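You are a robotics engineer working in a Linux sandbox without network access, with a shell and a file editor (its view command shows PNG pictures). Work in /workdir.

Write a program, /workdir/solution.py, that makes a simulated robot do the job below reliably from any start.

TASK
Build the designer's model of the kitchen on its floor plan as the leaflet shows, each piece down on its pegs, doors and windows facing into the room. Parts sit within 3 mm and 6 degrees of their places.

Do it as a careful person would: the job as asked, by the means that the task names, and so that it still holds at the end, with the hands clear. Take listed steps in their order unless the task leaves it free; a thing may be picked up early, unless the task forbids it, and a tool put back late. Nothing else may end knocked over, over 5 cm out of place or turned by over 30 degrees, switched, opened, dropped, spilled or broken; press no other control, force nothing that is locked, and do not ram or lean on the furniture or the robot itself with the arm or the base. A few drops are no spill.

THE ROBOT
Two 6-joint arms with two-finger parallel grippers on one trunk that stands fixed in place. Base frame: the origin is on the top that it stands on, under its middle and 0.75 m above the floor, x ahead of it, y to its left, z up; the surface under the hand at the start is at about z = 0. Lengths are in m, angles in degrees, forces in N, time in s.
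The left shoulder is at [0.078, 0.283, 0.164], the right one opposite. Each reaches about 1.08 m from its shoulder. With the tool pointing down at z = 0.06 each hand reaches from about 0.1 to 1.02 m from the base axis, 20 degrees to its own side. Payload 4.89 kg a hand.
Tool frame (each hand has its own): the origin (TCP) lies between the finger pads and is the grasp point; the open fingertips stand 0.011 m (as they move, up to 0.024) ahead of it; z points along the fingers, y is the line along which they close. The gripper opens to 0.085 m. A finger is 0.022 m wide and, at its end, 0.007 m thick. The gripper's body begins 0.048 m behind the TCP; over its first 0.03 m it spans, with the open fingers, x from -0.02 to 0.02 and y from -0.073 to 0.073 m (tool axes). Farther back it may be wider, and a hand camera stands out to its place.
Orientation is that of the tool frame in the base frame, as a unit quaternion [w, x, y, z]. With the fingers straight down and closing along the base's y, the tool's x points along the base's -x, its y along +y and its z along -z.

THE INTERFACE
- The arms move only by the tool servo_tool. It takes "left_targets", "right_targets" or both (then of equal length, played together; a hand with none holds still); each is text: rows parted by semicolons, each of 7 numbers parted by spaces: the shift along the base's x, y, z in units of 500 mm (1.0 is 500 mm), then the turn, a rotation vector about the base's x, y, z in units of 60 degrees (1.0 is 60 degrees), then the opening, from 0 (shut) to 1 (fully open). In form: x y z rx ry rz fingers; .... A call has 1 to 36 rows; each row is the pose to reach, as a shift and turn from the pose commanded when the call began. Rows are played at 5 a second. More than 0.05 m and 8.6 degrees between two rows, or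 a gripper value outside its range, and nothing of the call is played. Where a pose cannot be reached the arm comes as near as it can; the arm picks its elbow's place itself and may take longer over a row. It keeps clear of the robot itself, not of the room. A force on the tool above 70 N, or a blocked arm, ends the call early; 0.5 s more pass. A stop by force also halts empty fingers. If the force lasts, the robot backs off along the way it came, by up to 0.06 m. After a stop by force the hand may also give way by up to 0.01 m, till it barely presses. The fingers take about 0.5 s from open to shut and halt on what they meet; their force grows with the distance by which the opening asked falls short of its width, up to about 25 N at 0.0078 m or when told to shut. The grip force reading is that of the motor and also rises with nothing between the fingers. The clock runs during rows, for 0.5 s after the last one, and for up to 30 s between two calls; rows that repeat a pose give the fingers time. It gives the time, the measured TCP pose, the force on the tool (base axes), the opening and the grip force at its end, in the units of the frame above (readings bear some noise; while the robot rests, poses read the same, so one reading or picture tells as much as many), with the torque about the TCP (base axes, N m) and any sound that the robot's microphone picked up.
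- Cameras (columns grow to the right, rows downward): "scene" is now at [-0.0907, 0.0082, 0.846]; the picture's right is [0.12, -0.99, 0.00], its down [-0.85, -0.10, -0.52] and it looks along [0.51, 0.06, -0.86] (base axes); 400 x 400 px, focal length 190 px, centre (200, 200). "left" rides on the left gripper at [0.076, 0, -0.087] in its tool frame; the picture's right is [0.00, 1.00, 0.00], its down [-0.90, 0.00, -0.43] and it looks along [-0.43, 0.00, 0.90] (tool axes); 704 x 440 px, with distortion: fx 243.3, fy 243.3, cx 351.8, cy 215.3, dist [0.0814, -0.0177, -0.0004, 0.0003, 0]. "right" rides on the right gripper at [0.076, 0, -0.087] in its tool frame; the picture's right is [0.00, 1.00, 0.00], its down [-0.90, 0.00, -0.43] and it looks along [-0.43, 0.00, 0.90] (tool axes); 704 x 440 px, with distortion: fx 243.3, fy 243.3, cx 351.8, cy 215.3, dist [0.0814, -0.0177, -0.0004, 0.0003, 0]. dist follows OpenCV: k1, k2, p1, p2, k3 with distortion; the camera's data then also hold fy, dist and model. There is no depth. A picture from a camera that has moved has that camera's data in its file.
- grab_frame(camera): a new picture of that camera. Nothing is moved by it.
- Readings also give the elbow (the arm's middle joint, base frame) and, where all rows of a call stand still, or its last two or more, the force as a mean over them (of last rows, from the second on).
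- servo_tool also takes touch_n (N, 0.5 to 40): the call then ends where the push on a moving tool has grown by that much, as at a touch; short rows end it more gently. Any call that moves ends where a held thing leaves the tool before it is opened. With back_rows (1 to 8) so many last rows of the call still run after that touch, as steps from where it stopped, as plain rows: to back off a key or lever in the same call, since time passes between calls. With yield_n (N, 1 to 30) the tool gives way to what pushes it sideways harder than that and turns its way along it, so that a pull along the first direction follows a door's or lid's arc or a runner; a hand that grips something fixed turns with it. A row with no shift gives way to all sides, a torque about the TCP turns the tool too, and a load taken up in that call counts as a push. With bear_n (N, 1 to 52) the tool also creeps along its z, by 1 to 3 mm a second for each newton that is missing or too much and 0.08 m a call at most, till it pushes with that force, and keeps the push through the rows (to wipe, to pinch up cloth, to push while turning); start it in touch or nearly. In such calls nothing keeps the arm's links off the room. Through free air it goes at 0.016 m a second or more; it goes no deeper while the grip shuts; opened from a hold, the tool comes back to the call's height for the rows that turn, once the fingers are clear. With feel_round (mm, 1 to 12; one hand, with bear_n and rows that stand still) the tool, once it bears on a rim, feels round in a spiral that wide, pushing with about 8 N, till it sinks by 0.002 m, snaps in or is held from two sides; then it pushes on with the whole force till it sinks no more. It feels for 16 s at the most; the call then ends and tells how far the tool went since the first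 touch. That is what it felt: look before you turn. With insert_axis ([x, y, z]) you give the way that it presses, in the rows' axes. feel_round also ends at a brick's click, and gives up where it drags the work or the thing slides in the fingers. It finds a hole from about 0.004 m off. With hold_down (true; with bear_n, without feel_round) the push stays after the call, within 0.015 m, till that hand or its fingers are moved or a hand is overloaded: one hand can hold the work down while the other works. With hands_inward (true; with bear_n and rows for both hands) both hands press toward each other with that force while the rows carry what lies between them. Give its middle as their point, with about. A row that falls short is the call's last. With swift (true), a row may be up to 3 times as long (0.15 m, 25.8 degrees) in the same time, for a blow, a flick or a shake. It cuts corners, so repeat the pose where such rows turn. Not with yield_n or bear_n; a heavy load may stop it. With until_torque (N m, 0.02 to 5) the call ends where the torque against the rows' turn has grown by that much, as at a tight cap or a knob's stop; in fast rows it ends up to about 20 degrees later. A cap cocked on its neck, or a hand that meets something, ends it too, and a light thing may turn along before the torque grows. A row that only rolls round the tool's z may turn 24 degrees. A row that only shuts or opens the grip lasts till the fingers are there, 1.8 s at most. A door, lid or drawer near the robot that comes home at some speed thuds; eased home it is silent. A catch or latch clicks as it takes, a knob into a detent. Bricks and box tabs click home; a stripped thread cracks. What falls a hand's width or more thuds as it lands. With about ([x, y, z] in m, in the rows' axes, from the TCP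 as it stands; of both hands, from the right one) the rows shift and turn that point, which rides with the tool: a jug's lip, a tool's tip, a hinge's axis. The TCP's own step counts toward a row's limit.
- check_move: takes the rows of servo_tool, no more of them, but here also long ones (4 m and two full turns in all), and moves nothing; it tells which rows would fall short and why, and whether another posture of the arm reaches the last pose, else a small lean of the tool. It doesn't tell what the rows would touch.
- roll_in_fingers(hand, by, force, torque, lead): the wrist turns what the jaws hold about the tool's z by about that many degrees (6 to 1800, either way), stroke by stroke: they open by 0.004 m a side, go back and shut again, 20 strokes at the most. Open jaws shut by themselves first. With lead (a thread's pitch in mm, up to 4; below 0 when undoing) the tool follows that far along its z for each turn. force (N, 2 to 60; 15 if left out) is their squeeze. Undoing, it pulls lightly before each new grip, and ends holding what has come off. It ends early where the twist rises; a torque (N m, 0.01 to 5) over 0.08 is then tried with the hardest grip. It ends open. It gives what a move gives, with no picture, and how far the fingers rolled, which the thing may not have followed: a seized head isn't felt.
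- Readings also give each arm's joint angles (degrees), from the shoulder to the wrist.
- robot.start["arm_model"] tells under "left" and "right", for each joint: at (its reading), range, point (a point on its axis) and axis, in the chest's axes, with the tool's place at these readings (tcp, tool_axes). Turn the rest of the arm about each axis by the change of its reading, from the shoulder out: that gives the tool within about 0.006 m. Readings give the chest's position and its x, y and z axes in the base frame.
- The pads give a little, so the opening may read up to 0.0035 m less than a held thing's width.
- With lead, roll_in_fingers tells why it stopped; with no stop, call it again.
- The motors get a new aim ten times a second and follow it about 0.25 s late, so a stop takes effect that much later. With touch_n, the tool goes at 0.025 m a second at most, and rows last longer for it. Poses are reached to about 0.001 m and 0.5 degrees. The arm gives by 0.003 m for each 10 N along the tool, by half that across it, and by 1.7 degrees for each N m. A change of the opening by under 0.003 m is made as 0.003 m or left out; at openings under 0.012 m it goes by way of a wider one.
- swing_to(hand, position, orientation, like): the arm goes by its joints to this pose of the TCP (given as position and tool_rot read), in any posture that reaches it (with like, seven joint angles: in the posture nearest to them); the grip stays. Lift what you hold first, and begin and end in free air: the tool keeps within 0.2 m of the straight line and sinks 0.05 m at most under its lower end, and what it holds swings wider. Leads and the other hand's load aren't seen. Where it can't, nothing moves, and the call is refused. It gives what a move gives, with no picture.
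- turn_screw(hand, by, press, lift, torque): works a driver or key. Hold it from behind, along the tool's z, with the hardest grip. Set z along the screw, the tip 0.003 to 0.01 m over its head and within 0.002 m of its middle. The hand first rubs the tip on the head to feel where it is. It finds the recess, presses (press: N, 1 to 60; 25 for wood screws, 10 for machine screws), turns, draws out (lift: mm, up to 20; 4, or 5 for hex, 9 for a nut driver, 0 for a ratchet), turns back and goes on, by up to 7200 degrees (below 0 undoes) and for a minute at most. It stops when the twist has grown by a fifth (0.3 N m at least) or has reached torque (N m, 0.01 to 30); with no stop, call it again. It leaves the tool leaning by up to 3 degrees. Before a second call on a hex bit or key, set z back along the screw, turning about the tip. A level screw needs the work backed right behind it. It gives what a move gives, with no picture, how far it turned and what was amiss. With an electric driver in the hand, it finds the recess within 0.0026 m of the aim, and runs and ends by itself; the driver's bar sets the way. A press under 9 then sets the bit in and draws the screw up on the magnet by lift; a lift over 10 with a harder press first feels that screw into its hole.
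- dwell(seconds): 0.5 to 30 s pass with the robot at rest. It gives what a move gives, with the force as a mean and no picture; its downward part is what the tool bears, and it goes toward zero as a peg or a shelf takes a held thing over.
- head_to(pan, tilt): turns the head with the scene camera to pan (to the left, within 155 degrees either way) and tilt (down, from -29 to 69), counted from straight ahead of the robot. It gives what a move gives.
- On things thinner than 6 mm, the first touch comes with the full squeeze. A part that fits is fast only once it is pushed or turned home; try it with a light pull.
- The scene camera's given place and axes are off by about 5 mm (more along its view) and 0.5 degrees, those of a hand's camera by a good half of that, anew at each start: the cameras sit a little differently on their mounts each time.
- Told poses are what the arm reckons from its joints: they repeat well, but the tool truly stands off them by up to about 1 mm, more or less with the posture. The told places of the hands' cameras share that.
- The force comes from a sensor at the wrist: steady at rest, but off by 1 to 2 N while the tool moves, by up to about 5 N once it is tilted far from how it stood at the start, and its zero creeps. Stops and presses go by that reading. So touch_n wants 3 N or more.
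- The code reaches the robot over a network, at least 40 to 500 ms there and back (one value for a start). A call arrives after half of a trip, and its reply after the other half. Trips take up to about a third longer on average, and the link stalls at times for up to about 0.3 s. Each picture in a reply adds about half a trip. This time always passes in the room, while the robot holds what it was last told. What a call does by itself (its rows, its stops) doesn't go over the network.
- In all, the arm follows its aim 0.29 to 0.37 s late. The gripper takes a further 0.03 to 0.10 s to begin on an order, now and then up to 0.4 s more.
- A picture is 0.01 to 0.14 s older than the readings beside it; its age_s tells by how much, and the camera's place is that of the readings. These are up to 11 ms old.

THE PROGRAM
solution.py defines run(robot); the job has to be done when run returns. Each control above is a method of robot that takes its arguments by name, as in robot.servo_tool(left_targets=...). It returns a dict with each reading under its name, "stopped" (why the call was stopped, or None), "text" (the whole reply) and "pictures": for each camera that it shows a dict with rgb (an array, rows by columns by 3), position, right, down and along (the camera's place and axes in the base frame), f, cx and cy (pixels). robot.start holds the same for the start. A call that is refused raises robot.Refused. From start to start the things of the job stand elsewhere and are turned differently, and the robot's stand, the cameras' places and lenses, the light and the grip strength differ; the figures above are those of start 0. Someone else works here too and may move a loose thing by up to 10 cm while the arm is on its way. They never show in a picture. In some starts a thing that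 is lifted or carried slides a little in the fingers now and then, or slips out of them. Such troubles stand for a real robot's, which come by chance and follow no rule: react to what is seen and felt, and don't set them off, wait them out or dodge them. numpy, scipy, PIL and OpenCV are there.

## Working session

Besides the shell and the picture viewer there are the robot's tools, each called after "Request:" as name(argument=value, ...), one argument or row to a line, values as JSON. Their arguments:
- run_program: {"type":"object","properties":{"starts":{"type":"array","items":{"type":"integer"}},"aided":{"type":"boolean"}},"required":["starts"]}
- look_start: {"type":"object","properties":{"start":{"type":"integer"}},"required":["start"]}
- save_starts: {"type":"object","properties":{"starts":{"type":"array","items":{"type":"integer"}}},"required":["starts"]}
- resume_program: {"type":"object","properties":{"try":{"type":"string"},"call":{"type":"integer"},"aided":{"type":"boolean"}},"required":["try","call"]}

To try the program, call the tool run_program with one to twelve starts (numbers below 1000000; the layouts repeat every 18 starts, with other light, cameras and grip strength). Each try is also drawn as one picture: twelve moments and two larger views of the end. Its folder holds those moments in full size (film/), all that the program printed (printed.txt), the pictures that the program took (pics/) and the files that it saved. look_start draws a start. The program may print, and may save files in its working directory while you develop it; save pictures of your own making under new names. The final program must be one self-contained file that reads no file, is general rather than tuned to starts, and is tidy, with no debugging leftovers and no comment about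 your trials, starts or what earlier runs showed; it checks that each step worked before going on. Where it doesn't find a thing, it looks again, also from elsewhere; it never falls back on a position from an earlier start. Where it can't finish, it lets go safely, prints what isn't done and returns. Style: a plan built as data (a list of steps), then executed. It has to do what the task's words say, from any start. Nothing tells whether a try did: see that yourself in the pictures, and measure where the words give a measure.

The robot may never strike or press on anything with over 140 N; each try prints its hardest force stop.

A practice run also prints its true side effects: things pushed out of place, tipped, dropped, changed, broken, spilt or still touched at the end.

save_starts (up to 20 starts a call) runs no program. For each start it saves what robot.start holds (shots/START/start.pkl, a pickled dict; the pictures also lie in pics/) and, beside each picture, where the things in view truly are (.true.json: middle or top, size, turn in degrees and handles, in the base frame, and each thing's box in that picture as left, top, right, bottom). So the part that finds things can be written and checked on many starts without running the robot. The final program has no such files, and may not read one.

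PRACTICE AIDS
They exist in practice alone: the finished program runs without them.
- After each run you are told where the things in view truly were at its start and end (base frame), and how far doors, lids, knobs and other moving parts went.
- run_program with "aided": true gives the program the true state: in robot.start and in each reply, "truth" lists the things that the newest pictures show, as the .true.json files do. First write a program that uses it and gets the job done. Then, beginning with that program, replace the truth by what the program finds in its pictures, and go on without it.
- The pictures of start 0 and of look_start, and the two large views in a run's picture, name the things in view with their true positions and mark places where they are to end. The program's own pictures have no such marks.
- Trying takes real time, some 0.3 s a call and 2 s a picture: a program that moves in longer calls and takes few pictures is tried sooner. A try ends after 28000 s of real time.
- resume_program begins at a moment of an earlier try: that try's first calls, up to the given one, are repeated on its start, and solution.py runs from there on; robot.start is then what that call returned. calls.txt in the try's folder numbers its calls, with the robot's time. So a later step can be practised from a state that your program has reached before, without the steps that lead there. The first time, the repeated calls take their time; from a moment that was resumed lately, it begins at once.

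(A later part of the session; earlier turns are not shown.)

```bash
cd /workdir/dev; cat m_arm.py m_site.py m_move.py
```

```text
# ----------------------------------------------------------------------------
# An arm: its moves and its camera
# ----------------------------------------------------------------------------

ROW_SHIFT, ROW_TURN, MOST_ROWS, ROWS_A_SECOND = 0.045, 8.0, 36, 5
TOUCH, WARY_PACE = 5.0, 0.3
PARKS = ((0.44, 0.42, 0.32), (0.46, 0.3, 0.38), (0.34, 0.64, 0.3), (0.44, 0.2, 0.43))


class Trouble(Exception):
    """A step went wrong in a way that a fresh look may mend."""


class Blocked(Trouble):
    """An arm doesn't get to a pose."""


class Arm:
    def __init__(self, robot, side):
        self.robot, self.side, self.reading = robot, side, robot.start
        self.shoulder = np.add(robot.start["chest position"], robot.start["arm_model"][side]["point"][0])
        self.inward = -np.sign(self.shoulder[1])
        self.aim, self.opening = self.tool, FULL_OPENING
        self.mount = np.zeros(6)
        self.parks = [tool_pose((x, -self.inward * y, z), 0) for x, y, z in PARKS]
        self.other = self.load = None
        self.barred = []         # the poses that it has failed to get to
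        self.top_pace = 1.0      # which falls once it has run into something

    @property
    def tool(self):
        w, x, y, z = self.reading[f"{self.side}_tool_rot"]
        return pose(self.reading[f"{self.side}_position"], Rotation.from_quat([x, y, z, w]).as_matrix())

    @property
    def width(self):
        return self.reading[f"{self.side}_width"]

    @property
    def force(self):
        return np.array(self.reading[f"{self.side}_contact_force"])

    @property
    def squeeze(self):
        return self.reading[f"{self.side}_gripper_force"]

    @property
    def cargo(self):
        """The solid of what the hand holds, in the tool's frame."""
        return self.load.piece.kind.solid.at(self.load.hold) if self.load else Boxes()

    @property
    def dropped(self):
        """Whether the fingers have lost their load."""
        return self.load is not None and self.width < self.load.transfer.grip.width / 2

    def posture(self, tool):
        return Posture(self.shoulder, tool)

    def body(self, tool=None):
        """The hand and the links at a tool pose, or as they stand now."""
        tool = self.tool if tool is None else tool
        return hand_at(tool, self.width), self.posture(tool).links

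    def yaw_and_lean(self, tool):
        """A tool pose as tool_pose takes it, with the yaw counted as the wrist winds."""
        axis = np.cross(-Z, tool[:3, 2])
        lean = unit(axis) * np.degrees(np.arctan2(np.linalg.norm(axis), -tool[2, 2]))
        posture = self.posture(tool)
        about = posture.heading + posture.twist
        return about + wrap(yaw_of(turn(-lean) @ tool[:3, :3] @ DOWN) - about), lean

    def between(self, start, end, shift, angle, eased=False):
        """The poses from start to end in steps of at most that shift and angle."""
        (yaw, lean), (end_yaw, end_lean) = self.yaw_and_lean(start), self.yaw_and_lean(end)
        way = end[:3, 3] - start[:3, 3]
        swing = abs(end_yaw - yaw) + np.linalg.norm(end_lean - lean)
        count = int(np.ceil(max(np.linalg.norm(way) / shift, swing / angle, 1)))
        paces = np.r_[0.35, 0.7, np.ones(max(count - 2, 0)), 0.7, 0.35] if eased and count > 1 else np.ones(count)
        return [tool_pose(start[:3, 3] + part * way, yaw + part * (end_yaw - yaw), lean + part * (end_lean - lean))
                for part in np.cumsum(paces) / paces.sum()]

    def targets(self, poses):
        rows = [np.r_[(row[:3, 3] - self.aim[:3, 3]) / 0.5, rotvec_of(row @ inv(self.aim)) / 60,
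                      self.opening / FULL_OPENING] for row in poses]
        return {f"{self.side}_targets": "; ".join(" ".join(f"{value:.6f}" for value in row) for row in rows)}

    def falls_short(self, end):
        """Whether the robot says that it can't go straight to a pose."""
        poses = self.between(self.aim, end, ROW_SHIFT / 2, ROW_TURN)
        return "fall short" in self.robot.check_move(**self.targets(poses))["text"]

    def play(self, poses, **options):
        """Play poses as rows; returns why the robot stopped short, or None."""
        while poses:
            turns = [np.linalg.norm(rotvec_of(b @ inv(a))) for a, b in zip([self.aim] + poses, poses)]
            count = min(MOST_ROWS, np.searchsorted(np.cumsum(turns), 170))
            self.reading = self.robot.servo_tool(**self.targets(poses[:count]), **options)
            self.aim, poses = self.tool if self.reading["stopped"] else poses[count - 1], poses[count:]
            if self.dropped:
                raise Trouble(f"the {self.load.piece.kind.name} has left the fingers")
            if self.reading["stopped"]:
                return self.reading["stopped"]
        return None

    def move(self, end, pace=1.0, **options):
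        """Go straight to a pose through free air.

        The rows count from the commanded pose, which is never told: aim follows it, and is drawn
        toward the readings so that their steady offset drops out but not their scatter.
        """
        pace = min(pace, self.top_pace)
        for _ in range(2):
            poses = self.between(self.aim, end, pace * ROW_SHIFT, pace * ROW_TURN, eased=True)
            stopped = self.play(poses + [end], **options)
            if stopped:
                self.top_pace = self.other.top_pace = self.top_pace if options else WARY_PACE
                raise Blocked(f"the {self.side} arm was {stopped}")
            miss = inv(end) @ self.tool
            if np.linalg.norm(miss[:3, 3]) < 2 * MM and np.linalg.norm(rotvec_of(miss)) < 1:
                self.aim = nudged(end, 0.35 * np.r_[miss[:3, 3], rotvec_of(miss)])
                return
            self.aim = self.tool
            if np.linalg.norm(self.force) > 2 * TOUCH:
                break
        raise Blocked(f"the {self.side} arm fell short")

    def creep(self, end, speed):
        """Go straight to a pose at a speed in m/s, and stop at a touch."""
        self.move(end, speed / ROWS_A_SECOND / ROW_SHIFT, touch_n=TOUCH)

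    def line_up(self, end, pace):
        """Go over a pose without changing height."""
        self.move(shifted(end, (self.aim[2, 3] - end[2, 3]) * Z), pace)

    def set_opening(self, opening):
        self.opening = np.clip(opening, 0, FULL_OPENING)
        self.play([self.aim] * 2)

    def look(self):
        picture = self.robot.grab_frame(camera=self.side)["pictures"][self.side]
        hand, links = self.body()
        return View(picture, self.mount, [hand[:-2].grown(MM), links, *self.other.body()])


# ----------------------------------------------------------------------------
# What stands on the table
# ----------------------------------------------------------------------------

PLATE = Boxes.spanning((*PLATE_SPAN, 0, PLATE_TOP))
PLATE_PEGS = peg_boxes([np.add(step.at[:2], hole) for step in PLAN if step.at[2] == PLATE_TOP for hole in step.kind.holes], PLATE_TOP)
TABLE_SPAN, TABLE_EDGE = (-0.2, 0.8, -0.66, 0.66), -0.1
MOST_VIEWS, TALL = 50, 60


@functools.lru_cache(maxsize=None)
def model_outline(built):
    """The plate, the footprints that are still bare, and the pieces of the steps that are done."""
    bare = [step.footprint for step in PLAN if step.at[2] == PLATE_TOP and step not in built]
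    plate = plate_outline(bare)
    plate.solid = PLATE
    return sum((step.kind.outline.at(step.pose) for step in built), plate)


class Site:
    def __init__(self, floor, leaflet, views):
        self.floor, self.leaflet, self.views = floor, LEAFLET_SOLID.at(leaflet), views
        self.built, self.loose, self.bare_racks = (), [], Boxes()
        self.doubtful = []       # weak finds, which may be worth a closer look
        self.phantoms = []       # finds that a closer look proved false
        self.lost = []           # pieces that have gone from where they were
        self.alarms = []         # the kinds that seemed to have moved, and from where
        self.suspects = set()    # the built steps whose pieces may have left their places
        self.floor_lost = self.searched = False

    @property
    def model(self):
        return model_outline(self.built)

    def sights(self, but=None):
        """What may hide something from a camera."""
        return self.leaflet + self.model.solid.at(self.floor) + solid_of(p for p in self.loose if p is not but)

    def things(self, but=None):
        """What an arm has to keep clear of."""
        racks = sum((piece.rack for piece in self.loose), self.bare_racks)
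        return self.sights(but) + racks + PLATE_PEGS.at(self.floor) + HEAD_POST

    def missing(self):
        """The kinds of the pieces that are neither built nor known to lie somewhere."""
        kinds = [step.kind for step in PLAN if step not in self.built]
        for piece in self.loose:
            kinds.remove(piece.kind)
        return kinds

    def wanted(self, needed):
        """The missing kinds that can't wait: the needed one, those that were lost, and those tall enough to be run into."""
        return [kind for kind in self.missing()
                if kind is needed or kind.size[2] > TALL or any(piece.kind is kind for piece in self.lost)]

    def on_plate(self, point):
        return PLATE.at(self.floor).distances(point * [1, 1, 0]).min() < 10 * MM

    def may_be(self, piece):
        """Whether a find is a new one, and stands where there is room for it."""
        model = sum((step.kind.blocks.at(step.pose) for step in self.built), PLATE).at(self.floor)
        return (piece.middle[0] > TABLE_EDGE and piece.fits_among(self.loose)
                and not piece.overlaps(self.leaflet + model + HEAD_POST)
                and not any(false.up @ piece.up for false in self.phantoms_near(piece, 4 * MM)))

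    def phantoms_near(self, piece, reach):
        return [false for false in self.phantoms if false.kind is piece.kind and np.linalg.norm(false.middle - piece.middle) < reach]

    def candidates(self, kind, grid, lying):
        """Where the views suggest a piece of a kind: as it is laid out or, with lying, in any other way."""
        rests = [(RACK_TOP * kind.racked, np.eye(3))]
        if lying:
            rests += itertools.product((0, (PLATE_TOP + 2) * MM), (np.eye(3), turn(90 * X), turn(90 * Y)))
        former = [piece for piece in self.lost if piece.kind is kind]
        fallen, found = any(piece.tumbled for piece in former), []
        for index, (level, attitude) in enumerate(rests):
            pieces = [Piece(kind, frame, level=index == 0, tumbled=fallen or index > 0)
                      for frame in guesses(kind, self.views, grid, level, attitude)]
            pieces = [p for p in pieces if self.may_be(p) and (level > RACK_TOP) == self.on_plate(p.middle)]
            found += pieces[:5 if lying else 14]
        for piece in former:
            if np.linalg.norm(piece.middle[:2] - grid.mean((0, 1))) < 0.05:
                found += filter(self.may_be, [*self.perches(piece), *self.leanings(piece)])
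        return with_variants(found)

    def leanings(self, piece):
        """How a piece may have come to lean on something near its last place."""
        spot = piece.middle * [1, 1, 0] + 0.03 * Z
        views = nearest_views(self.views, spot, 4)
        if len(views) < 2:
            return []
        known = sum((other.kind.outline.at(other.pose) for other in self.loose), self.model.at(self.floor))
        frames = leaning_guesses(piece.kind, views, grid_over(*span_round(spot, 0.135)), self.things(), known)
        return [Piece(piece.kind, frame, level=False, tumbled=True) for frame in frames]

    def perches(self, piece):
        """How a piece may have come to rest right under its last pose: flat, or tilted by a peg."""
        kind, things = piece.kind, self.things() + BOUNDS
        tilts = np.degrees(np.arctan(PEG * MM / kind.half[[1, 0]]))[:, None] * [X, Y]
        for tilt, x, y in itertools.product((0 * X, *tilts, *-tilts), (0, -7 * MM, 7 * MM), (0, -7 * MM, 7 * MM)):
            frame = nudged(piece.pose @ pose(kind.middle), np.r_[x, y, 0, tilt]) @ pose(-kind.middle)
            drops = np.arange(-2 * MM, kind.solid.at(frame).corners()[..., 2].min() + 2 * MM, 4 * MM)
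            rests = (Piece(kind, shifted(frame, -drop * Z), level=False, tumbled=piece.tumbled) for drop in drops)
            yield from itertools.islice((rest for rest in rests if rest.solid.gap(things) < 2 * MM), 2)

    def detect(self, span, lying):
        """Look through the views for the missing pieces in a span of the table."""
        grid, wanted = grid_over(*span), self.missing()
        candidates = [piece for kind in dict.fromkeys(wanted) for piece in self.candidates(kind, grid, lying)]
        chosen, self.doubtful = choose_pieces(candidates, wanted, self.views, self.sights(), self.may_be)
        for piece in chosen:
            piece.sure = piece.share > SURE_SHARE and not piece.tumbled
        self.loose += chosen

    def refit(self, piece, views):
        """Give a piece that pose near its own which some views bear out best."""
        self.loose.remove(piece)
        kind, others = piece.kind, self.sights()
        grid = grid_over(*span_round(piece.middle, kind.half.max() + 0.06))
        places = guesses(kind, views, grid, max(piece.middle[2] - abs(piece.up @ kind.half), 0), piece.attitude, 6)
        rivals = with_variants(replace(piece, pose=place, faced=False) for place in [piece.pose, *places])
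        for find in [piece, *rivals]:
            fit_loose(find, views, others)
            find.share *= self.may_be(find)
        best = max(rivals, key=lambda rival: rival.share * (np.linalg.norm(rival.middle - piece.middle) < 0.05))
        if best.share > piece.share + 0.02:
            vars(piece).update(vars(best))
        self.loose.append(piece)

    def next_unsure(self):
        """The tallest find that wants a closer look, else the best weak one of a missing kind; or None."""
        unsure = [piece for piece in self.loose if not piece.sure]
        if unsure:
            return max(unsure, key=lambda piece: piece.middle[2])
        for piece in self.doubtful:
            if (piece.share > FAINT_SHARE and piece.kind in self.missing() and self.may_be(piece)
                    and not self.phantoms_near(piece, 12 * MM)):
                self.loose.append(piece)
                return piece
        return None

    def headroom(self):
        """The height over which a hand can meet no piece whose place is still unknown."""
        kinds = self.missing() + [piece.kind for piece in self.loose if not piece.sure]
        return max((kind.size[2] * MM + 0.035 for kind in kinds), default=0.0)

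    def take(self, piece):
        self.loose = [other for other in self.loose if other is not piece]
        self.bare_racks += piece.rack
        for view in self.views:
            view.free &= view.uncovered([piece.solid])

    def lose(self, piece):
        """Give up what was known of a piece's place, and the views that still show it there."""
        self.views = []
        self.take(piece)
        self.lost.append(piece)

    def doubt(self, piece):
        """Keep a piece's place only as a guess, which fresh views have to bear out."""
        self.lose(piece)
        self.loose.append(piece)
        piece.sure = False

    def note(self, view):
        """Keep a view, and let it confirm and sharpen the poses of the loose pieces near it."""
        def near(piece, reach):
            return piece.sure and np.linalg.norm(piece.middle - view.eye) < reach and nearest_views([view], piece.middle, 1)

        excused = [kind for kind, eye in self.alarms if np.linalg.norm(eye - view.eye) < 0.02]
        moved = [piece for piece in self.loose
                 if piece.kind not in excused and near(piece, 0.34) and has_moved(piece, view, self.sights(piece))]
        for piece in moved:
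            self.alarms.append((piece.kind, view.eye))
            self.doubt(piece)
        self.views = self.views[1 - MOST_VIEWS:] + [view]
        if moved:
            raise Trouble(f"the {moved[0].kind.name} isn't where it was")
        for piece in self.loose:
            if near(piece, 0.27):
                fit_loose(piece, self.views, self.sights(piece))

    def fit_model(self, views, floor, cargo=Boxes()):
        others = cargo.grown(2 * MM) + self.leaflet + solid_of(self.loose)
        return fit_pose(self.model, views, floor, (3 * MM, 3 * MM, MM, 0.2, 0.2, 1), (6, 4, 2.5, 1.5, 1.5), others)

    def register(self, view, cargo, follow):
        """Move a view's camera to where the model says that it is; with follow, move the model first.

        Returns the move, and suspects the built pieces whose edges don't show.
        """
        fit = self.fit_model([view], self.floor, cargo)
        self.floor_lost = fit.share < 0.5
        if self.floor_lost:
            raise Trouble("the floor plan isn't where it was")
        end = len(self.model.points)
        for step in reversed(self.built):
            start = end - len(step.kind.outline.points)
            hits, end = fit.hits[(start <= fit.index) & (fit.index < end)], start
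            if len(hits) >= 40 and hits.mean() < 0.25:
                self.suspects.add(step)
        if follow:
            self.floor = flat_pose(*fit.pose[:2, 3], 0, yaw_of(fit.pose))
        move = self.floor @ inv(fit.pose)
        view.camera = move @ view.camera
        return move

    def find_floor(self, views):
        """Find the plate again, near where it was."""
        size = np.ptp(np.reshape(PLATE_SPAN, (2, 2)), axis=1)
        places = spot_tops(views, grid_over(*span_round(self.floor[:3, 3], 0.34)), PLATE_TOP * MM, *size, 6)
        places = [place @ flat_pose(0, 0, 0, 180 * (place[:3, 0] @ self.floor[:3, 0] < 0)) for place in places]
        fit = max((self.fit_model(views, place) for place in [self.floor, *places]), key=lambda fit: fit.share)
        self.floor, self.floor_lost = flat_pose(*fit.pose[:2, 3], 0, yaw_of(fit.pose)), fit.share < 0.5

    def blind_spots(self, arms):
        """Bare places round the plate, those that the views show least first."""
        spots = np.array([(x, y + self.floor[1, 3], 0.015) for x in np.arange(-0.03, 0.71, 0.04) for y in np.arange(-0.52, 0.53, 0.04)])
        spots = spots[np.min([np.linalg.norm(spots[:, :2] - arm.shoulder[:2], axis=1) for arm in arms], axis=0) > 0.12]
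        spots = spots[self.things().distances(spots * [1, 1, 0]).min(0) > 0.015]
        seen = sum((view.shows(view.project(spots)) * ~self.sights().hide(view.eye, spots)
                    / ((spots - view.eye) ** 2).sum(1) for view in self.views), np.zeros(len(spots)))
        return spots[np.argsort(seen)]

    def resting_places(self, piece, attitude):
        """Poses for a piece in an attitude, on bare places near it that leave room for the fingers."""
        half = np.abs(attitude @ piece.kind.half)
        spots = np.array([(x, y, 0) for x in np.arange(0.275, 0.7, 0.025) for y in np.arange(-0.5, 0.51, 0.025)])
        things = self.things(piece)
        room = things.distances(spots + 10 * MM * Z).min(0) - np.hypot(*half[:2])
        awkward = np.linalg.norm(spots - piece.middle, axis=1) + 5 * np.maximum(0.045 - room, 0)
        resting = pose(half[2] * Z, attitude) @ pose(-piece.kind.middle)
        places = [flat_pose(*spot, yaw) @ resting for spot in spots[np.argsort(awkward)[:24:4]] for yaw in range(0, 360, 30)]
        return [place for place in places if piece.kind.solid.at(place).gap(things) > 0.012]


# ----------------------------------------------------------------------------
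# Getting about with two arms
# ----------------------------------------------------------------------------

CARRY_PACE, WALL_PACE = 0.55, 0.2


class Mover:
    def __init__(self, robot):
        self.robot, self.site = robot, None
        self.arms = right, left = Arm(robot, "right"), Arm(robot, "left")
        right.other, left.other = left, right

    def room(self, arm, other_tool=None, opening=None):
        """An arm's room, with the other arm at a pose and the fingers at an opening, or as they stand."""
        things = self.site.things() + arm.other.cargo.at(arm.other.tool if other_tool is None else other_tool)
        room = Room(arm, things, other_tool, arm.cargo, arm.width if arm.load else opening or arm.opening)
        room.allow(arm.aim, other_tool is None)
        return room

    def way(self, arm, goal):
        """A low way for a load, or one above all pieces for an empty hand; or None."""
        return self.room(arm).way(arm.aim, goal, 0 if arm.load else SAFE_HEIGHT)

    def go(self, arm, goal):
        if np.allclose(arm.aim[:3, 3], goal[:3, 3], atol=MM) and np.allclose(arm.aim, goal, atol=0.01):
            return
        way = self.way(arm, goal)
        if way is None:
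            raise Trouble(f"the {arm.side} arm finds no way")
        pace = (WALL_PACE if arm.load.piece.kind.racked else CARRY_PACE) if arm.load else 1
        try:
            for corner in way:
                arm.move(corner, pace)
        except Blocked:
            arm.barred += [] if arm.load else [goal]
            raise

    def rise(self, arm):
        """Go straight up till the hand and its load are clear of all things."""
        end = self.room(arm).above(arm.aim)
        if end[2, 3] > arm.aim[2, 3]:
            arm.move(end, 0.2 if arm.load else 0.4)

    def waiting_pose(self, arm, park):
        """Where an arm can wait while the other one goes to a park: where it is, or at a park of its own; or None."""
        other = arm.other
        if np.allclose(other.aim, park, atol=0.01) or self.way(other, park) is not None:
            return arm.aim
        return next((own for own in arm.parks if not arm.load and self.way(arm, own) is not None
                     and self.room(other, own).way(other.aim, park, SAFE_HEIGHT) is not None), None)

    def make_way(self, arm, park):
        """Send the other arm to a park; this one draws back first if it is in the way."""
        waiting = self.waiting_pose(arm, park)
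        if waiting is None:
            raise Trouble(f"the {arm.other.side} arm can't make way")
        self.go(arm, waiting)
        self.go(arm.other, park)

    def gets_to(self, arm, goal, park, opening=None):
        """Whether the other arm can go to a park, and this one's empty hand then to a goal."""
        waiting = self.waiting_pose(arm, park)
        return waiting is not None and self.room(arm, park, opening).way(waiting, goal, SAFE_HEIGHT) is not None

    def parks(self, arm):
        """The parks that the other arm can go to."""
        return (park for park in arm.other.parks if self.waiting_pose(arm, park) is not None)

    def send_off(self, arm):
        """Send the other arm to the first park that it can go to."""
        for park in itertools.islice(self.parks(arm), 1):
            self.make_way(arm, park)
```

```bash
cd /workdir/dev; cat m_kit.py m_find.py m_face.py
```

```text
# ----------------------------------------------------------------------------
# The kit and the plan, in mm.  The floor plan's frame lies under the plate's middle, with x to the
# right and y to the back wall; a piece's frame lies under its middle and, once built, has those axes.
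# ----------------------------------------------------------------------------

PLATE_SPAN, PLATE_TOP, SHEET_INSET, PEG = (-178, 178, -131, 131), 20, 0.85, 6
NEAR, RIGHT, LEFT = (0, -1, 0), (1, 0, 0), (-1, 0, 0)


def pair(x, y, about=(0, 0)):
    return (about[0] - x, about[1] - y), (about[0] + x, about[1] + y)


def peg_boxes(places, height):
    return Boxes.spanning(*[(x - 2, x + 2, y - 2, y + 2, height, height + PEG) for x, y in places])


def spots(columns, rows, width, height):
    """Marks of one size on a face, as seen from outside: to the right of its middle line, and up."""
    return tuple((x, y, width, height) for x in columns for y in rows)


@dataclass(frozen=True, eq=False)
class Kind:
    """A kind of piece."""
    name: str
    size: tuple
    holes: tuple
    pegs: tuple = ()
    front: tuple = None      # the side with doors or windows
    marks: tuple = ()        # the dark knobs, seams and panes on that side
    parts: tuple = ()        # its blocks, if it is more than one plain block
    fittings: tuple = ()     # what else stands out from it
    lopsided: bool = False   # it has no front, but its pegs or blocks tell one end from the other
    speckled: bool = None    # whether it is, where that alone tells it from another kind
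    round: bool = False
    racked: bool = False     # it comes standing on a peg strip

    def half(self):
        return np.multiply(self.size, MM / 2)

    def middle(self):
        return self.half * Z

    def hole_points(self):
        return np.array([(x, y, 0) for x, y in self.holes]) * MM

    def blocks(self):
        x, y, z = self.size
        return Boxes.spanning(*(self.parts or [(-x / 2, x / 2, -y / 2, y / 2, 0, z)]))

    def solid(self):
        return self.blocks + peg_boxes(self.pegs, self.size[2]) + Boxes.spanning(*self.fittings)

    def outline(self):
        if self.round:
            return Outline.of_drum(self.half[0], (self.size[2] - 1) * MM)
        return Outline.of_blocks(self.blocks, self.solid)

    @property
    def free_turns(self):
        """The turns about its upright axis that leave it the same."""
        return range(0, 360, 30) if self.round else (0,) if self.front or self.lopsided else (0, 180)


CHEST = Kind("drawer chest", (79, 33, 50), pair(25, 0), pair(25, 0, (0, 7.5)), NEAR,
             spots((-19.7, 19.7), (12, 26.3, 40.6), 8, 2))
FRIDGE = Kind("fridge", (50, 42, 98), pair(14, 0), pair(14, 0), NEAR, ((-14, 60.5, 10, 16), (-4, 51, 1, 94)))
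NICHE = Kind("beadboard niche", (79, 18, 27), pair(25, 0), pair(25, 0), NEAR,
             spots(range(-36, 37, 4), (13.5,), 0.5, 27))
CUPBOARD = Kind("fridge cupboard", (50, 42, 32), pair(14, 0), (), NEAR, spots((-4, 4), (5.7,), 2, 2) + ((0, 16, 0.3, 30),))
PANTRY = Kind("pantry", (27, 33, 125), pair(0, 8), ((0, 0),), NEAR, spots((0,), (43.5, 55.5), 2, 2))
CHINA = Kind("china cupboard", (79, 22, 47), pair(25, 0, (0, 2)), (), NEAR,
             spots((-29.6, -9.9, 9.9, 29.6), (23.5,), 13.5, 40))
CROWN = Kind("crown molding", (136, 33, 12), pair(54.5, 0), speckled=False)
KNEE_WALL = Kind("knee wall", (106, 20, 58), pair(35, 0), pair(35, 0))
ISLAND_BASE = Kind("island base", (48, 118, 43), pair(0, 40), pair(0, 40), RIGHT,
                   spots((-38.7, 0, 38.7), (36.6,), 6.5, 2) + spots((-38.7, 0, 38.7), (27.5,), 2, 2))
SINK_UNIT = Kind("sink unit", (32, 133, 41), pair(0, 45), pair(0, 45), RIGHT,
                 spots((-49.8, -16.6, 16.6, 49.8), (34.8,), 6, 2) + spots((-49.8, -16.6, 16.6, 49.8), (25.7,), 2, 2))
BALUSTRADE = Kind("balustrade", (106, 12, 52), pair(35, 0), lopsided=True,
                  parts=((-41, 53, -6, 6, 42.5, 52), (-53, 53, -7, 7, 0, 10), (-53, -41, -6, 6, 10, 58)),
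                  fittings=((-41, 52, -2, 2, 10, 42.5),))
ISLAND_TOP = Kind("island top", (55, 126, 10), pair(0, 40))
COUNTER = Kind("sink counter", (34, 135, 10), pair(0, 45), pair(0, 7, (-2, 48)), lopsided=True, speckled=True,
               fittings=((-15, -1, -2, 2, 10, 24),))
BIN = Kind("pedal bin", (16, 16, 23), ((0, 0),), round=True)
MICROWAVE = Kind("microwave", (20, 28, 17), pair(0, 7), (), RIGHT,
                 spots((-13.2, 6, 13.2), (8.5,), 1.6, 17) + spots((0,), (1, 16), 28, 2))
ARCH = Kind("arch", (116, 12, 140), pair(48, 0), racked=True,
            parts=((-58, 58, -6, 6, 113, 140), (-58, -38, -6, 6, 0, 113), (38, 58, -6, 6, 0, 113)),
            fittings=((-38, 38, -5.5, 5.5, 100, 113),))
HUTCH_WALL = Kind("hutch wall", (224, 12, 140), pair(85, 0), racked=True)
PATIO_WALL = Kind("patio door wall", (12, 236, 125), pair(0, 90), (), LEFT, spots((-27, 27), (56.5,), 50, 99), racked=True)
WINDOW_WALL = Kind("window wall", (12, 236, 110), pair(0, 90), (), RIGHT, spots((-75.5, -45.5, -15.5), (80,), 26, 32),
                   racked=True)


@dataclass(frozen=True, eq=False)
class Step:
    """Put a piece of a kind down on its pegs, with its frame at a point of the floor plan's frame."""
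    number: int              # the leaflet's; steps of one number may come in any order
    kind: Kind
    at: tuple

    @property
    def pose(self):
        return pose(np.multiply(self.at, MM))

    @property
    def footprint(self):
        (x, y, _), (width, depth, _) = self.at, self.kind.size
        return x - width / 2, x + width / 2, y - depth / 2, y + depth / 2

    def rests_on(self, other):
        return other.at[2] < self.at[2] and self.kind.blocks.at(self.pose).gap(other.kind.solid.at(other.pose)) < -MM


PLAN = [
    Step(2, CHEST, (89.4, 95.3, 20)),
    Step(2, FRIDGE, (-6, 90.8, 20)),
    Step(3, NICHE, (89.4, 102.8, 70)),
    Step(3, CUPBOARD, (-6, 90.8, 118)),
    Step(4, PANTRY, (35, 95.3, 20)),
    Step(4, CHINA, (89.4, 100.8, 97)),
    Step(4, PANTRY, (143.9, 95.3, 20)),
    Step(5, CROWN, (89.4, 95.3, 145)),
    Step(6, KNEE_WALL, (104.6, -109, 20)),
    Step(6, ISLAND_BASE, (-32.8, -55.2, 20)),
    Step(6, SINK_UNIT, (-140.6, -51.2, 20)),
    Step(7, BALUSTRADE, (104.6, -109, 78)),
    Step(7, ISLAND_TOP, (-32.8, -55.2, 63)),
    Step(7, COUNTER, (-140.6, -51.2, 61)),
    Step(8, BIN, (-139.8, 61.8, 20)),
    Step(8, MICROWAVE, (-142.6, -3.2, 71)),
    Step(9, HUTCH_WALL, (59.3, 119, 20)),
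    Step(9, ARCH, (-113.3, 119, 20)),
    Step(10, PATIO_WALL, (165.1, -6, 20)),
    Step(10, WINDOW_WALL, (-165.1, -6, 20)),
]


# ----------------------------------------------------------------------------
# Looking
# ----------------------------------------------------------------------------

NEAR_LOOKS, WIDE_LOOKS = (0.15, 0.19, 0.24, 0.3), (0.24, 0.3, 0.36)


class GivingUp(Exception):
    """The job can't be finished."""


def survey_poses(arm):
    """Poses from which an arm sees the plate at several yaws, and those for its side of the table."""
    side = arm.inward
    over_plate = [tool_pose((0.34, 0, 0.28), 0, 10 * Y), tool_pose((0.33, -0.02 * side, 0.19), -90 * side),
                  tool_pose((0.33, 0.02 * side, 0.19), 90 * side), tool_pose((0.27, -0.03 * side, 0.24), 180)]
    along_side = []
    for x, yaw, lean, z in ((0.25, 90, 25, 0.27), (0.42, 90, 25, 0.28), (0.58, 90, 25, 0.31),
                            (0.54, 0, 25, 0.32), (0.45, -90, 0, 0.27), (0.25, -90, 0, 0.26)):
        y = 0.268 * x - 0.297 - WRIST_BEHIND_TCP * np.sin(np.radians(lean))
        along_side.append(tool_pose((x, side * y, z), side * yaw, -side * lean * X))
    return over_plate, along_side


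def face_points(kind, frame, normals):
    """Points spread over some sides of a piece at a pose, with their normals."""
    spread = np.array(list(itertools.product((-0.9, 0, 0.9), repeat=2)))
    points = [kind.middle + normal * (kind.half + 0.5 * MM) + np.insert(part, np.abs(normal).argmax(), 0) * kind.half
              for normal in normals for part in spread]
    return apply(frame, points), np.repeat(normals, len(spread), axis=0) @ frame[:3, :3].T


def patch_round(spot, reach, height):
    """Points of a level square round a spot."""
    steps = np.linspace(-reach, reach, 5)
    return spot * [1, 1, 0] + [(x, y, height) for x in steps for y in steps]


class Finder(Mover):
    def survey(self):
        """Find the plate, the leaflet and the pieces."""
        for arm in self.arms:
            arm.move(shifted(arm.aim, (0.33 - arm.aim[2, 3]) * Z))
        self.arms[1].move(tool_pose((0.5, 0.33, 0.33), 0))
        views = []
        for arm in self.arms:
            first, own = self.study_plate(arm)
            for tool in survey_poses(arm)[1]:
                arm.move(tool)
                own.append(arm.look())
            second = calibrate(own, first.floor, first.mount, (3, 2))
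            _, floor, arm.mount = second if second.share > first.share - 0.1 else first
            for view in own:
                view.camera = nudged(view.told, arm.mount)
            views += own
        self.site = Site(floor, find_leaflet(views, floor), views)
        self.site.detect(TABLE_SPAN, False)

    def study_plate(self, arm):
        """Look at the plate from several yaws, which also tells how the arm's camera sits on its mount."""
        for shift, enough in ((0, 0, 0), 0.88), ((0.03, 0, 0.05), 0.82), ((-0.03, 0, 0.09), 0.7):
            views = []
            for tool in survey_poses(arm)[0]:
                arm.move(shifted(tool, shift))
                views.append(arm.look())
            calibration = find_plate(views)
            if calibration.share > enough:
                return calibration, views
        raise GivingUp("the floor plan can't be found")

    def look_at(self, points, normals, distances, views, blockers):
        """Add to some views one of points that face along normals, from a good new place; returns whether there is one."""
        site, eyes = self.site, [view.eye for view in views]
        arms = sorted(self.arms, key=lambda arm: np.linalg.norm(arm.shoulder - points.mean(0)), reverse=len(eyes) == 3)
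        for arm in arms:
            for park in self.parks(arm):
                vantages = self.room(arm, park).vantages(points, normals, blockers, distances, eyes, site.headroom())
                for tool in itertools.islice(vantages, 5):
                    if self.gets_to(arm, tool, park):
                        self.make_way(arm, park)
                        self.go(arm, tool)
                        views.append(arm.look())
                        site.note(views[-1])
                        return True
        return False

    def look_over_plate(self):
        site, views = self.site, []
        for _ in range(3):
            self.look_at(patch_round(site.floor[:3, 3], 0.13, 0.05), Z, WIDE_LOOKS, views, site.sights())
        return views

    def examine(self, piece):
        """Look closely at an unsure find, and keep or drop it."""
        site, views = self.site, []
        points, normals = face_points(piece.kind, piece.pose, (X, Y, Z, -X, -Y, -Z))
        for count in 1, 2, 3:
            self.look_at(points, normals, NEAR_LOOKS, views, site.sights(piece))
            if count > 1:
                site.refit(piece, views or site.views)
                if abs(piece.share - LEAST_SHARE) > 0.06:
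                    break
        piece.sure = piece.share > LEAST_SHARE
        if not piece.sure:
            site.loose.remove(piece)
            site.phantoms.append(piece)

    def verify(self):
        for piece in itertools.islice(iter(self.site.next_unsure, None), len(PLAN)):
            self.examine(piece)

    def search(self, spot, needed):
        """Look round a spot for the missing pieces, however they lie."""
        site, points, views = self.site, patch_round(spot, 0.09, 0.03), []
        while site.wanted(needed) and len(views) < 4 and self.look_at(points, Z, WIDE_LOOKS, views, site.sights()):
            if len(views) % 2 == 0:
                site.detect(span_round(spot, 0.22), True)
                self.verify()

    def find_pieces(self, needed=None):
        """Look for the wanted pieces: where they were last, then all over the table."""
        site, searched = self.site, []

        def search_at(spots):
            for spot in spots:
                if site.wanted(needed) and all(np.linalg.norm((spot - former)[:2]) > 0.15 for former in searched):
                    searched.append(spot)
                    self.search(spot, needed)

        self.verify()
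        search_at([piece.middle for piece in site.lost])
        if site.wanted(needed):
            site.detect(TABLE_SPAN, True)
            self.verify()
            spots = site.blind_spots(self.arms)
            search_at(sorted(spots, key=lambda spot: min((np.linalg.norm(spot - piece.middle) for piece in site.lost), default=0)))
        site.lost, site.doubtful, site.phantoms, site.searched = [], [], [], True

    def face(self, piece):
        """Look at a piece till it is clear which way round it lies, or five looks have not told."""
        site, views = self.site, []
        while not piece.faced:
            face_piece(piece, site.views, site.sights(piece))
            points, normals = [], []
            for frame, face in itertools.product(lookalikes(piece), telling_faces(piece)):
                marked = face.points[face.pattern > 0.2]
                marked = marked[np.linspace(0, len(marked) - 1, 12).astype(int)] + MM * face.normal
                points += list(apply(frame, marked))
                normals += [frame[:3, :3] @ face.normal] * len(marked)
            if piece.faced or len(views) == 5 or not self.look_at(np.array(points), np.array(normals), NEAR_LOOKS[:3],
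                                                                  views, site.sights()):
                return


# ----------------------------------------------------------------------------
# Telling a piece's sides apart by its doors, pegs and holes
# ----------------------------------------------------------------------------

FACE_CELL = 0.5 * MM
DARK, TAN = np.array([-1.0, 0, 0]), np.array([1.0, 0, -1])


def band_passed(image, shown):
    """What is left of a face's picture without its shading."""
    weight = shown.astype(np.float32)
    for _ in range(2):
        blurred, total = (cv2.GaussianBlur(layer.astype(np.float32), (0, 0), 6) for layer in (image * weight, weight))
        image = (image - blurred / np.maximum(total, 1e-3)) * weight
    return image


class Face:
    """One side of a kind of piece, with marks (x, y, width, height in mm about its middle) of a tint."""

    def __init__(self, kind, normal, marks=(), tint=DARK, lift=0.0):
        self.normal, self.tint = np.asarray(normal, float), tint
        up = Y if self.normal[2] else Z
        right = np.cross(up, self.normal)
        xs, ys = (np.arange(MM - abs(way @ kind.half), abs(way @ kind.half) - MM, FACE_CELL) for way in (right, up))
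        self.middle = kind.middle + self.normal * (kind.half + lift)
        self.points = self.middle + xs[:, None] * right + ys[:, None, None] * up
        self.inset = np.minimum(abs(right @ kind.half) - np.abs(xs), abs(up @ kind.half) - np.abs(ys)[:, None])
        self.pattern = np.zeros(self.inset.shape, np.float32)
        for x, y, width, height in np.multiply(marks, MM):
            cover_x, cover_y = (np.clip((size / 2 - np.abs(cells - at)) / FACE_CELL + 0.5, 0, min(1, size / FACE_CELL))
                                for cells, at, size in ((xs, x, width), (ys, y, height)))
            self.pattern = np.maximum(self.pattern, np.outer(cover_y, cover_x))

    def picture(self, frame, view, others):
        """The face as a view shows it, in log colours; which cells show; the cells to a pixel along each axis."""
        points = apply(frame, self.points)
        pixels = view.project(points)
        facing = unit(view.eye - points) @ frame[:3, :3] @ self.normal
        coarse = points[::4, ::4]
        hidden = others.grown(2.5 * MM).hide(view.eye, coarse.reshape(-1, 3)).reshape(coarse.shape[:2])
        shown = view.shows(pixels) & (facing > 0.15) & ~np.kron(hidden, np.ones((4, 4), bool))[:len(points), :points.shape[1]]
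        if not shown.any():
            return np.zeros(points.shape), shown, None
        steps = np.stack([np.median(np.gradient(pixels, axis=axis)[shown], axis=0) for axis in (0, 1)], axis=1)
        grain = np.linalg.norm(np.linalg.pinv(steps), axis=1)
        shown &= self.inset > FACE_CELL * 1.5 * grain.max()
        return np.log(np.maximum(view.colours(pixels), 0) + 20), shown, grain

    def evidence(self, frame, view, others):
        """Above zero if the view shows the marks on the face, below if it shows that they aren't there."""
        colours, shown, grain = self.picture(frame, view, others)
        if shown.sum() < 100:
            return 0.0
        seen = band_passed(ndimage.gaussian_filter(colours @ self.tint, 0.5 * grain), shown)
        expected = band_passed(ndimage.gaussian_filter(self.pattern, grain), shown)
        near = shown & ndimage.maximum_filter(np.abs(expected) > 0.3 * np.abs(expected).max(), 13)
        expected = (expected * near).astype(np.float32)
        agreement = cv2.matchTemplate(np.pad(seen, 3).astype(np.float32), expected, cv2.TM_CCORR).max()
        likeness = agreement / (np.linalg.norm(expected) * np.linalg.norm(seen[near]) + 1e-6)
        clearness = np.clip(np.linalg.norm(expected) / np.sqrt(grain.prod()) - 0.2, 0, 1.5)
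        return (likeness - 0.47) * clearness * min(1, near.sum() / grain.prod() / 150)


@functools.lru_cache(maxsize=None)
def marked_faces(kind):
    """A kind's underside with its holes, its top if it has pegs, and its front if it has one."""
    faces = [Face(kind, -Z, [(-x, y, 4.5, 4.5) for x, y in kind.holes])]
    if kind.pegs:
        faces.append(Face(kind, Z, [(x, y, 4, 4) for x, y in kind.pegs], TAN, PEG * MM / 2))
    if kind.front:
        faces.append(Face(kind, kind.front, [(x, y - kind.size[2] / 2, *size) for x, y, *size in kind.marks]))
    return faces


def lookalikes(piece):
    """The poses that a piece may have, given only the room that it takes."""
    kind = piece.kind
    turns = [np.eye(3)] if len(kind.free_turns) > 1 else [np.eye(3), turn(180 * Z)]
    if piece.tumbled:
        turns += [turn(180 * X) @ first for first in turns]
    return [piece.pose @ pose(kind.middle, axes) @ pose(-kind.middle) for axes in turns]


def telling_faces(piece):
    return marked_faces(piece.kind)[0 if piece.tumbled else -1:]


def face_piece(piece, views, others):
    """Give a piece the likeliest of its lookalike poses, and note whether the views leave a doubt."""
    kind, poses = piece.kind, lookalikes(piece)
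    scores = np.zeros(len(poses))
    for view in nearest_views(views, piece.middle, 8) if len(poses) > 1 else ():
        fits = [fit_pose(kind.outline, [view], frame, (MM, MM, MM, 0.1, 0.1, 0.5), (2, 1.5), others) for frame in poses]
        if max(fit.share for fit in fits) > FAINT_SHARE:
            scores += [sum(face.evidence(fit.pose, view, others) for face in telling_faces(piece))
                       + 2 * fit.share * (kind.lopsided and bool(kind.parts)) for fit in fits]
    piece.pose = poses[scores.argmax()]
    piece.faced = len(poses) == 1 or np.diff(np.sort(scores))[-1] > 0.4
```

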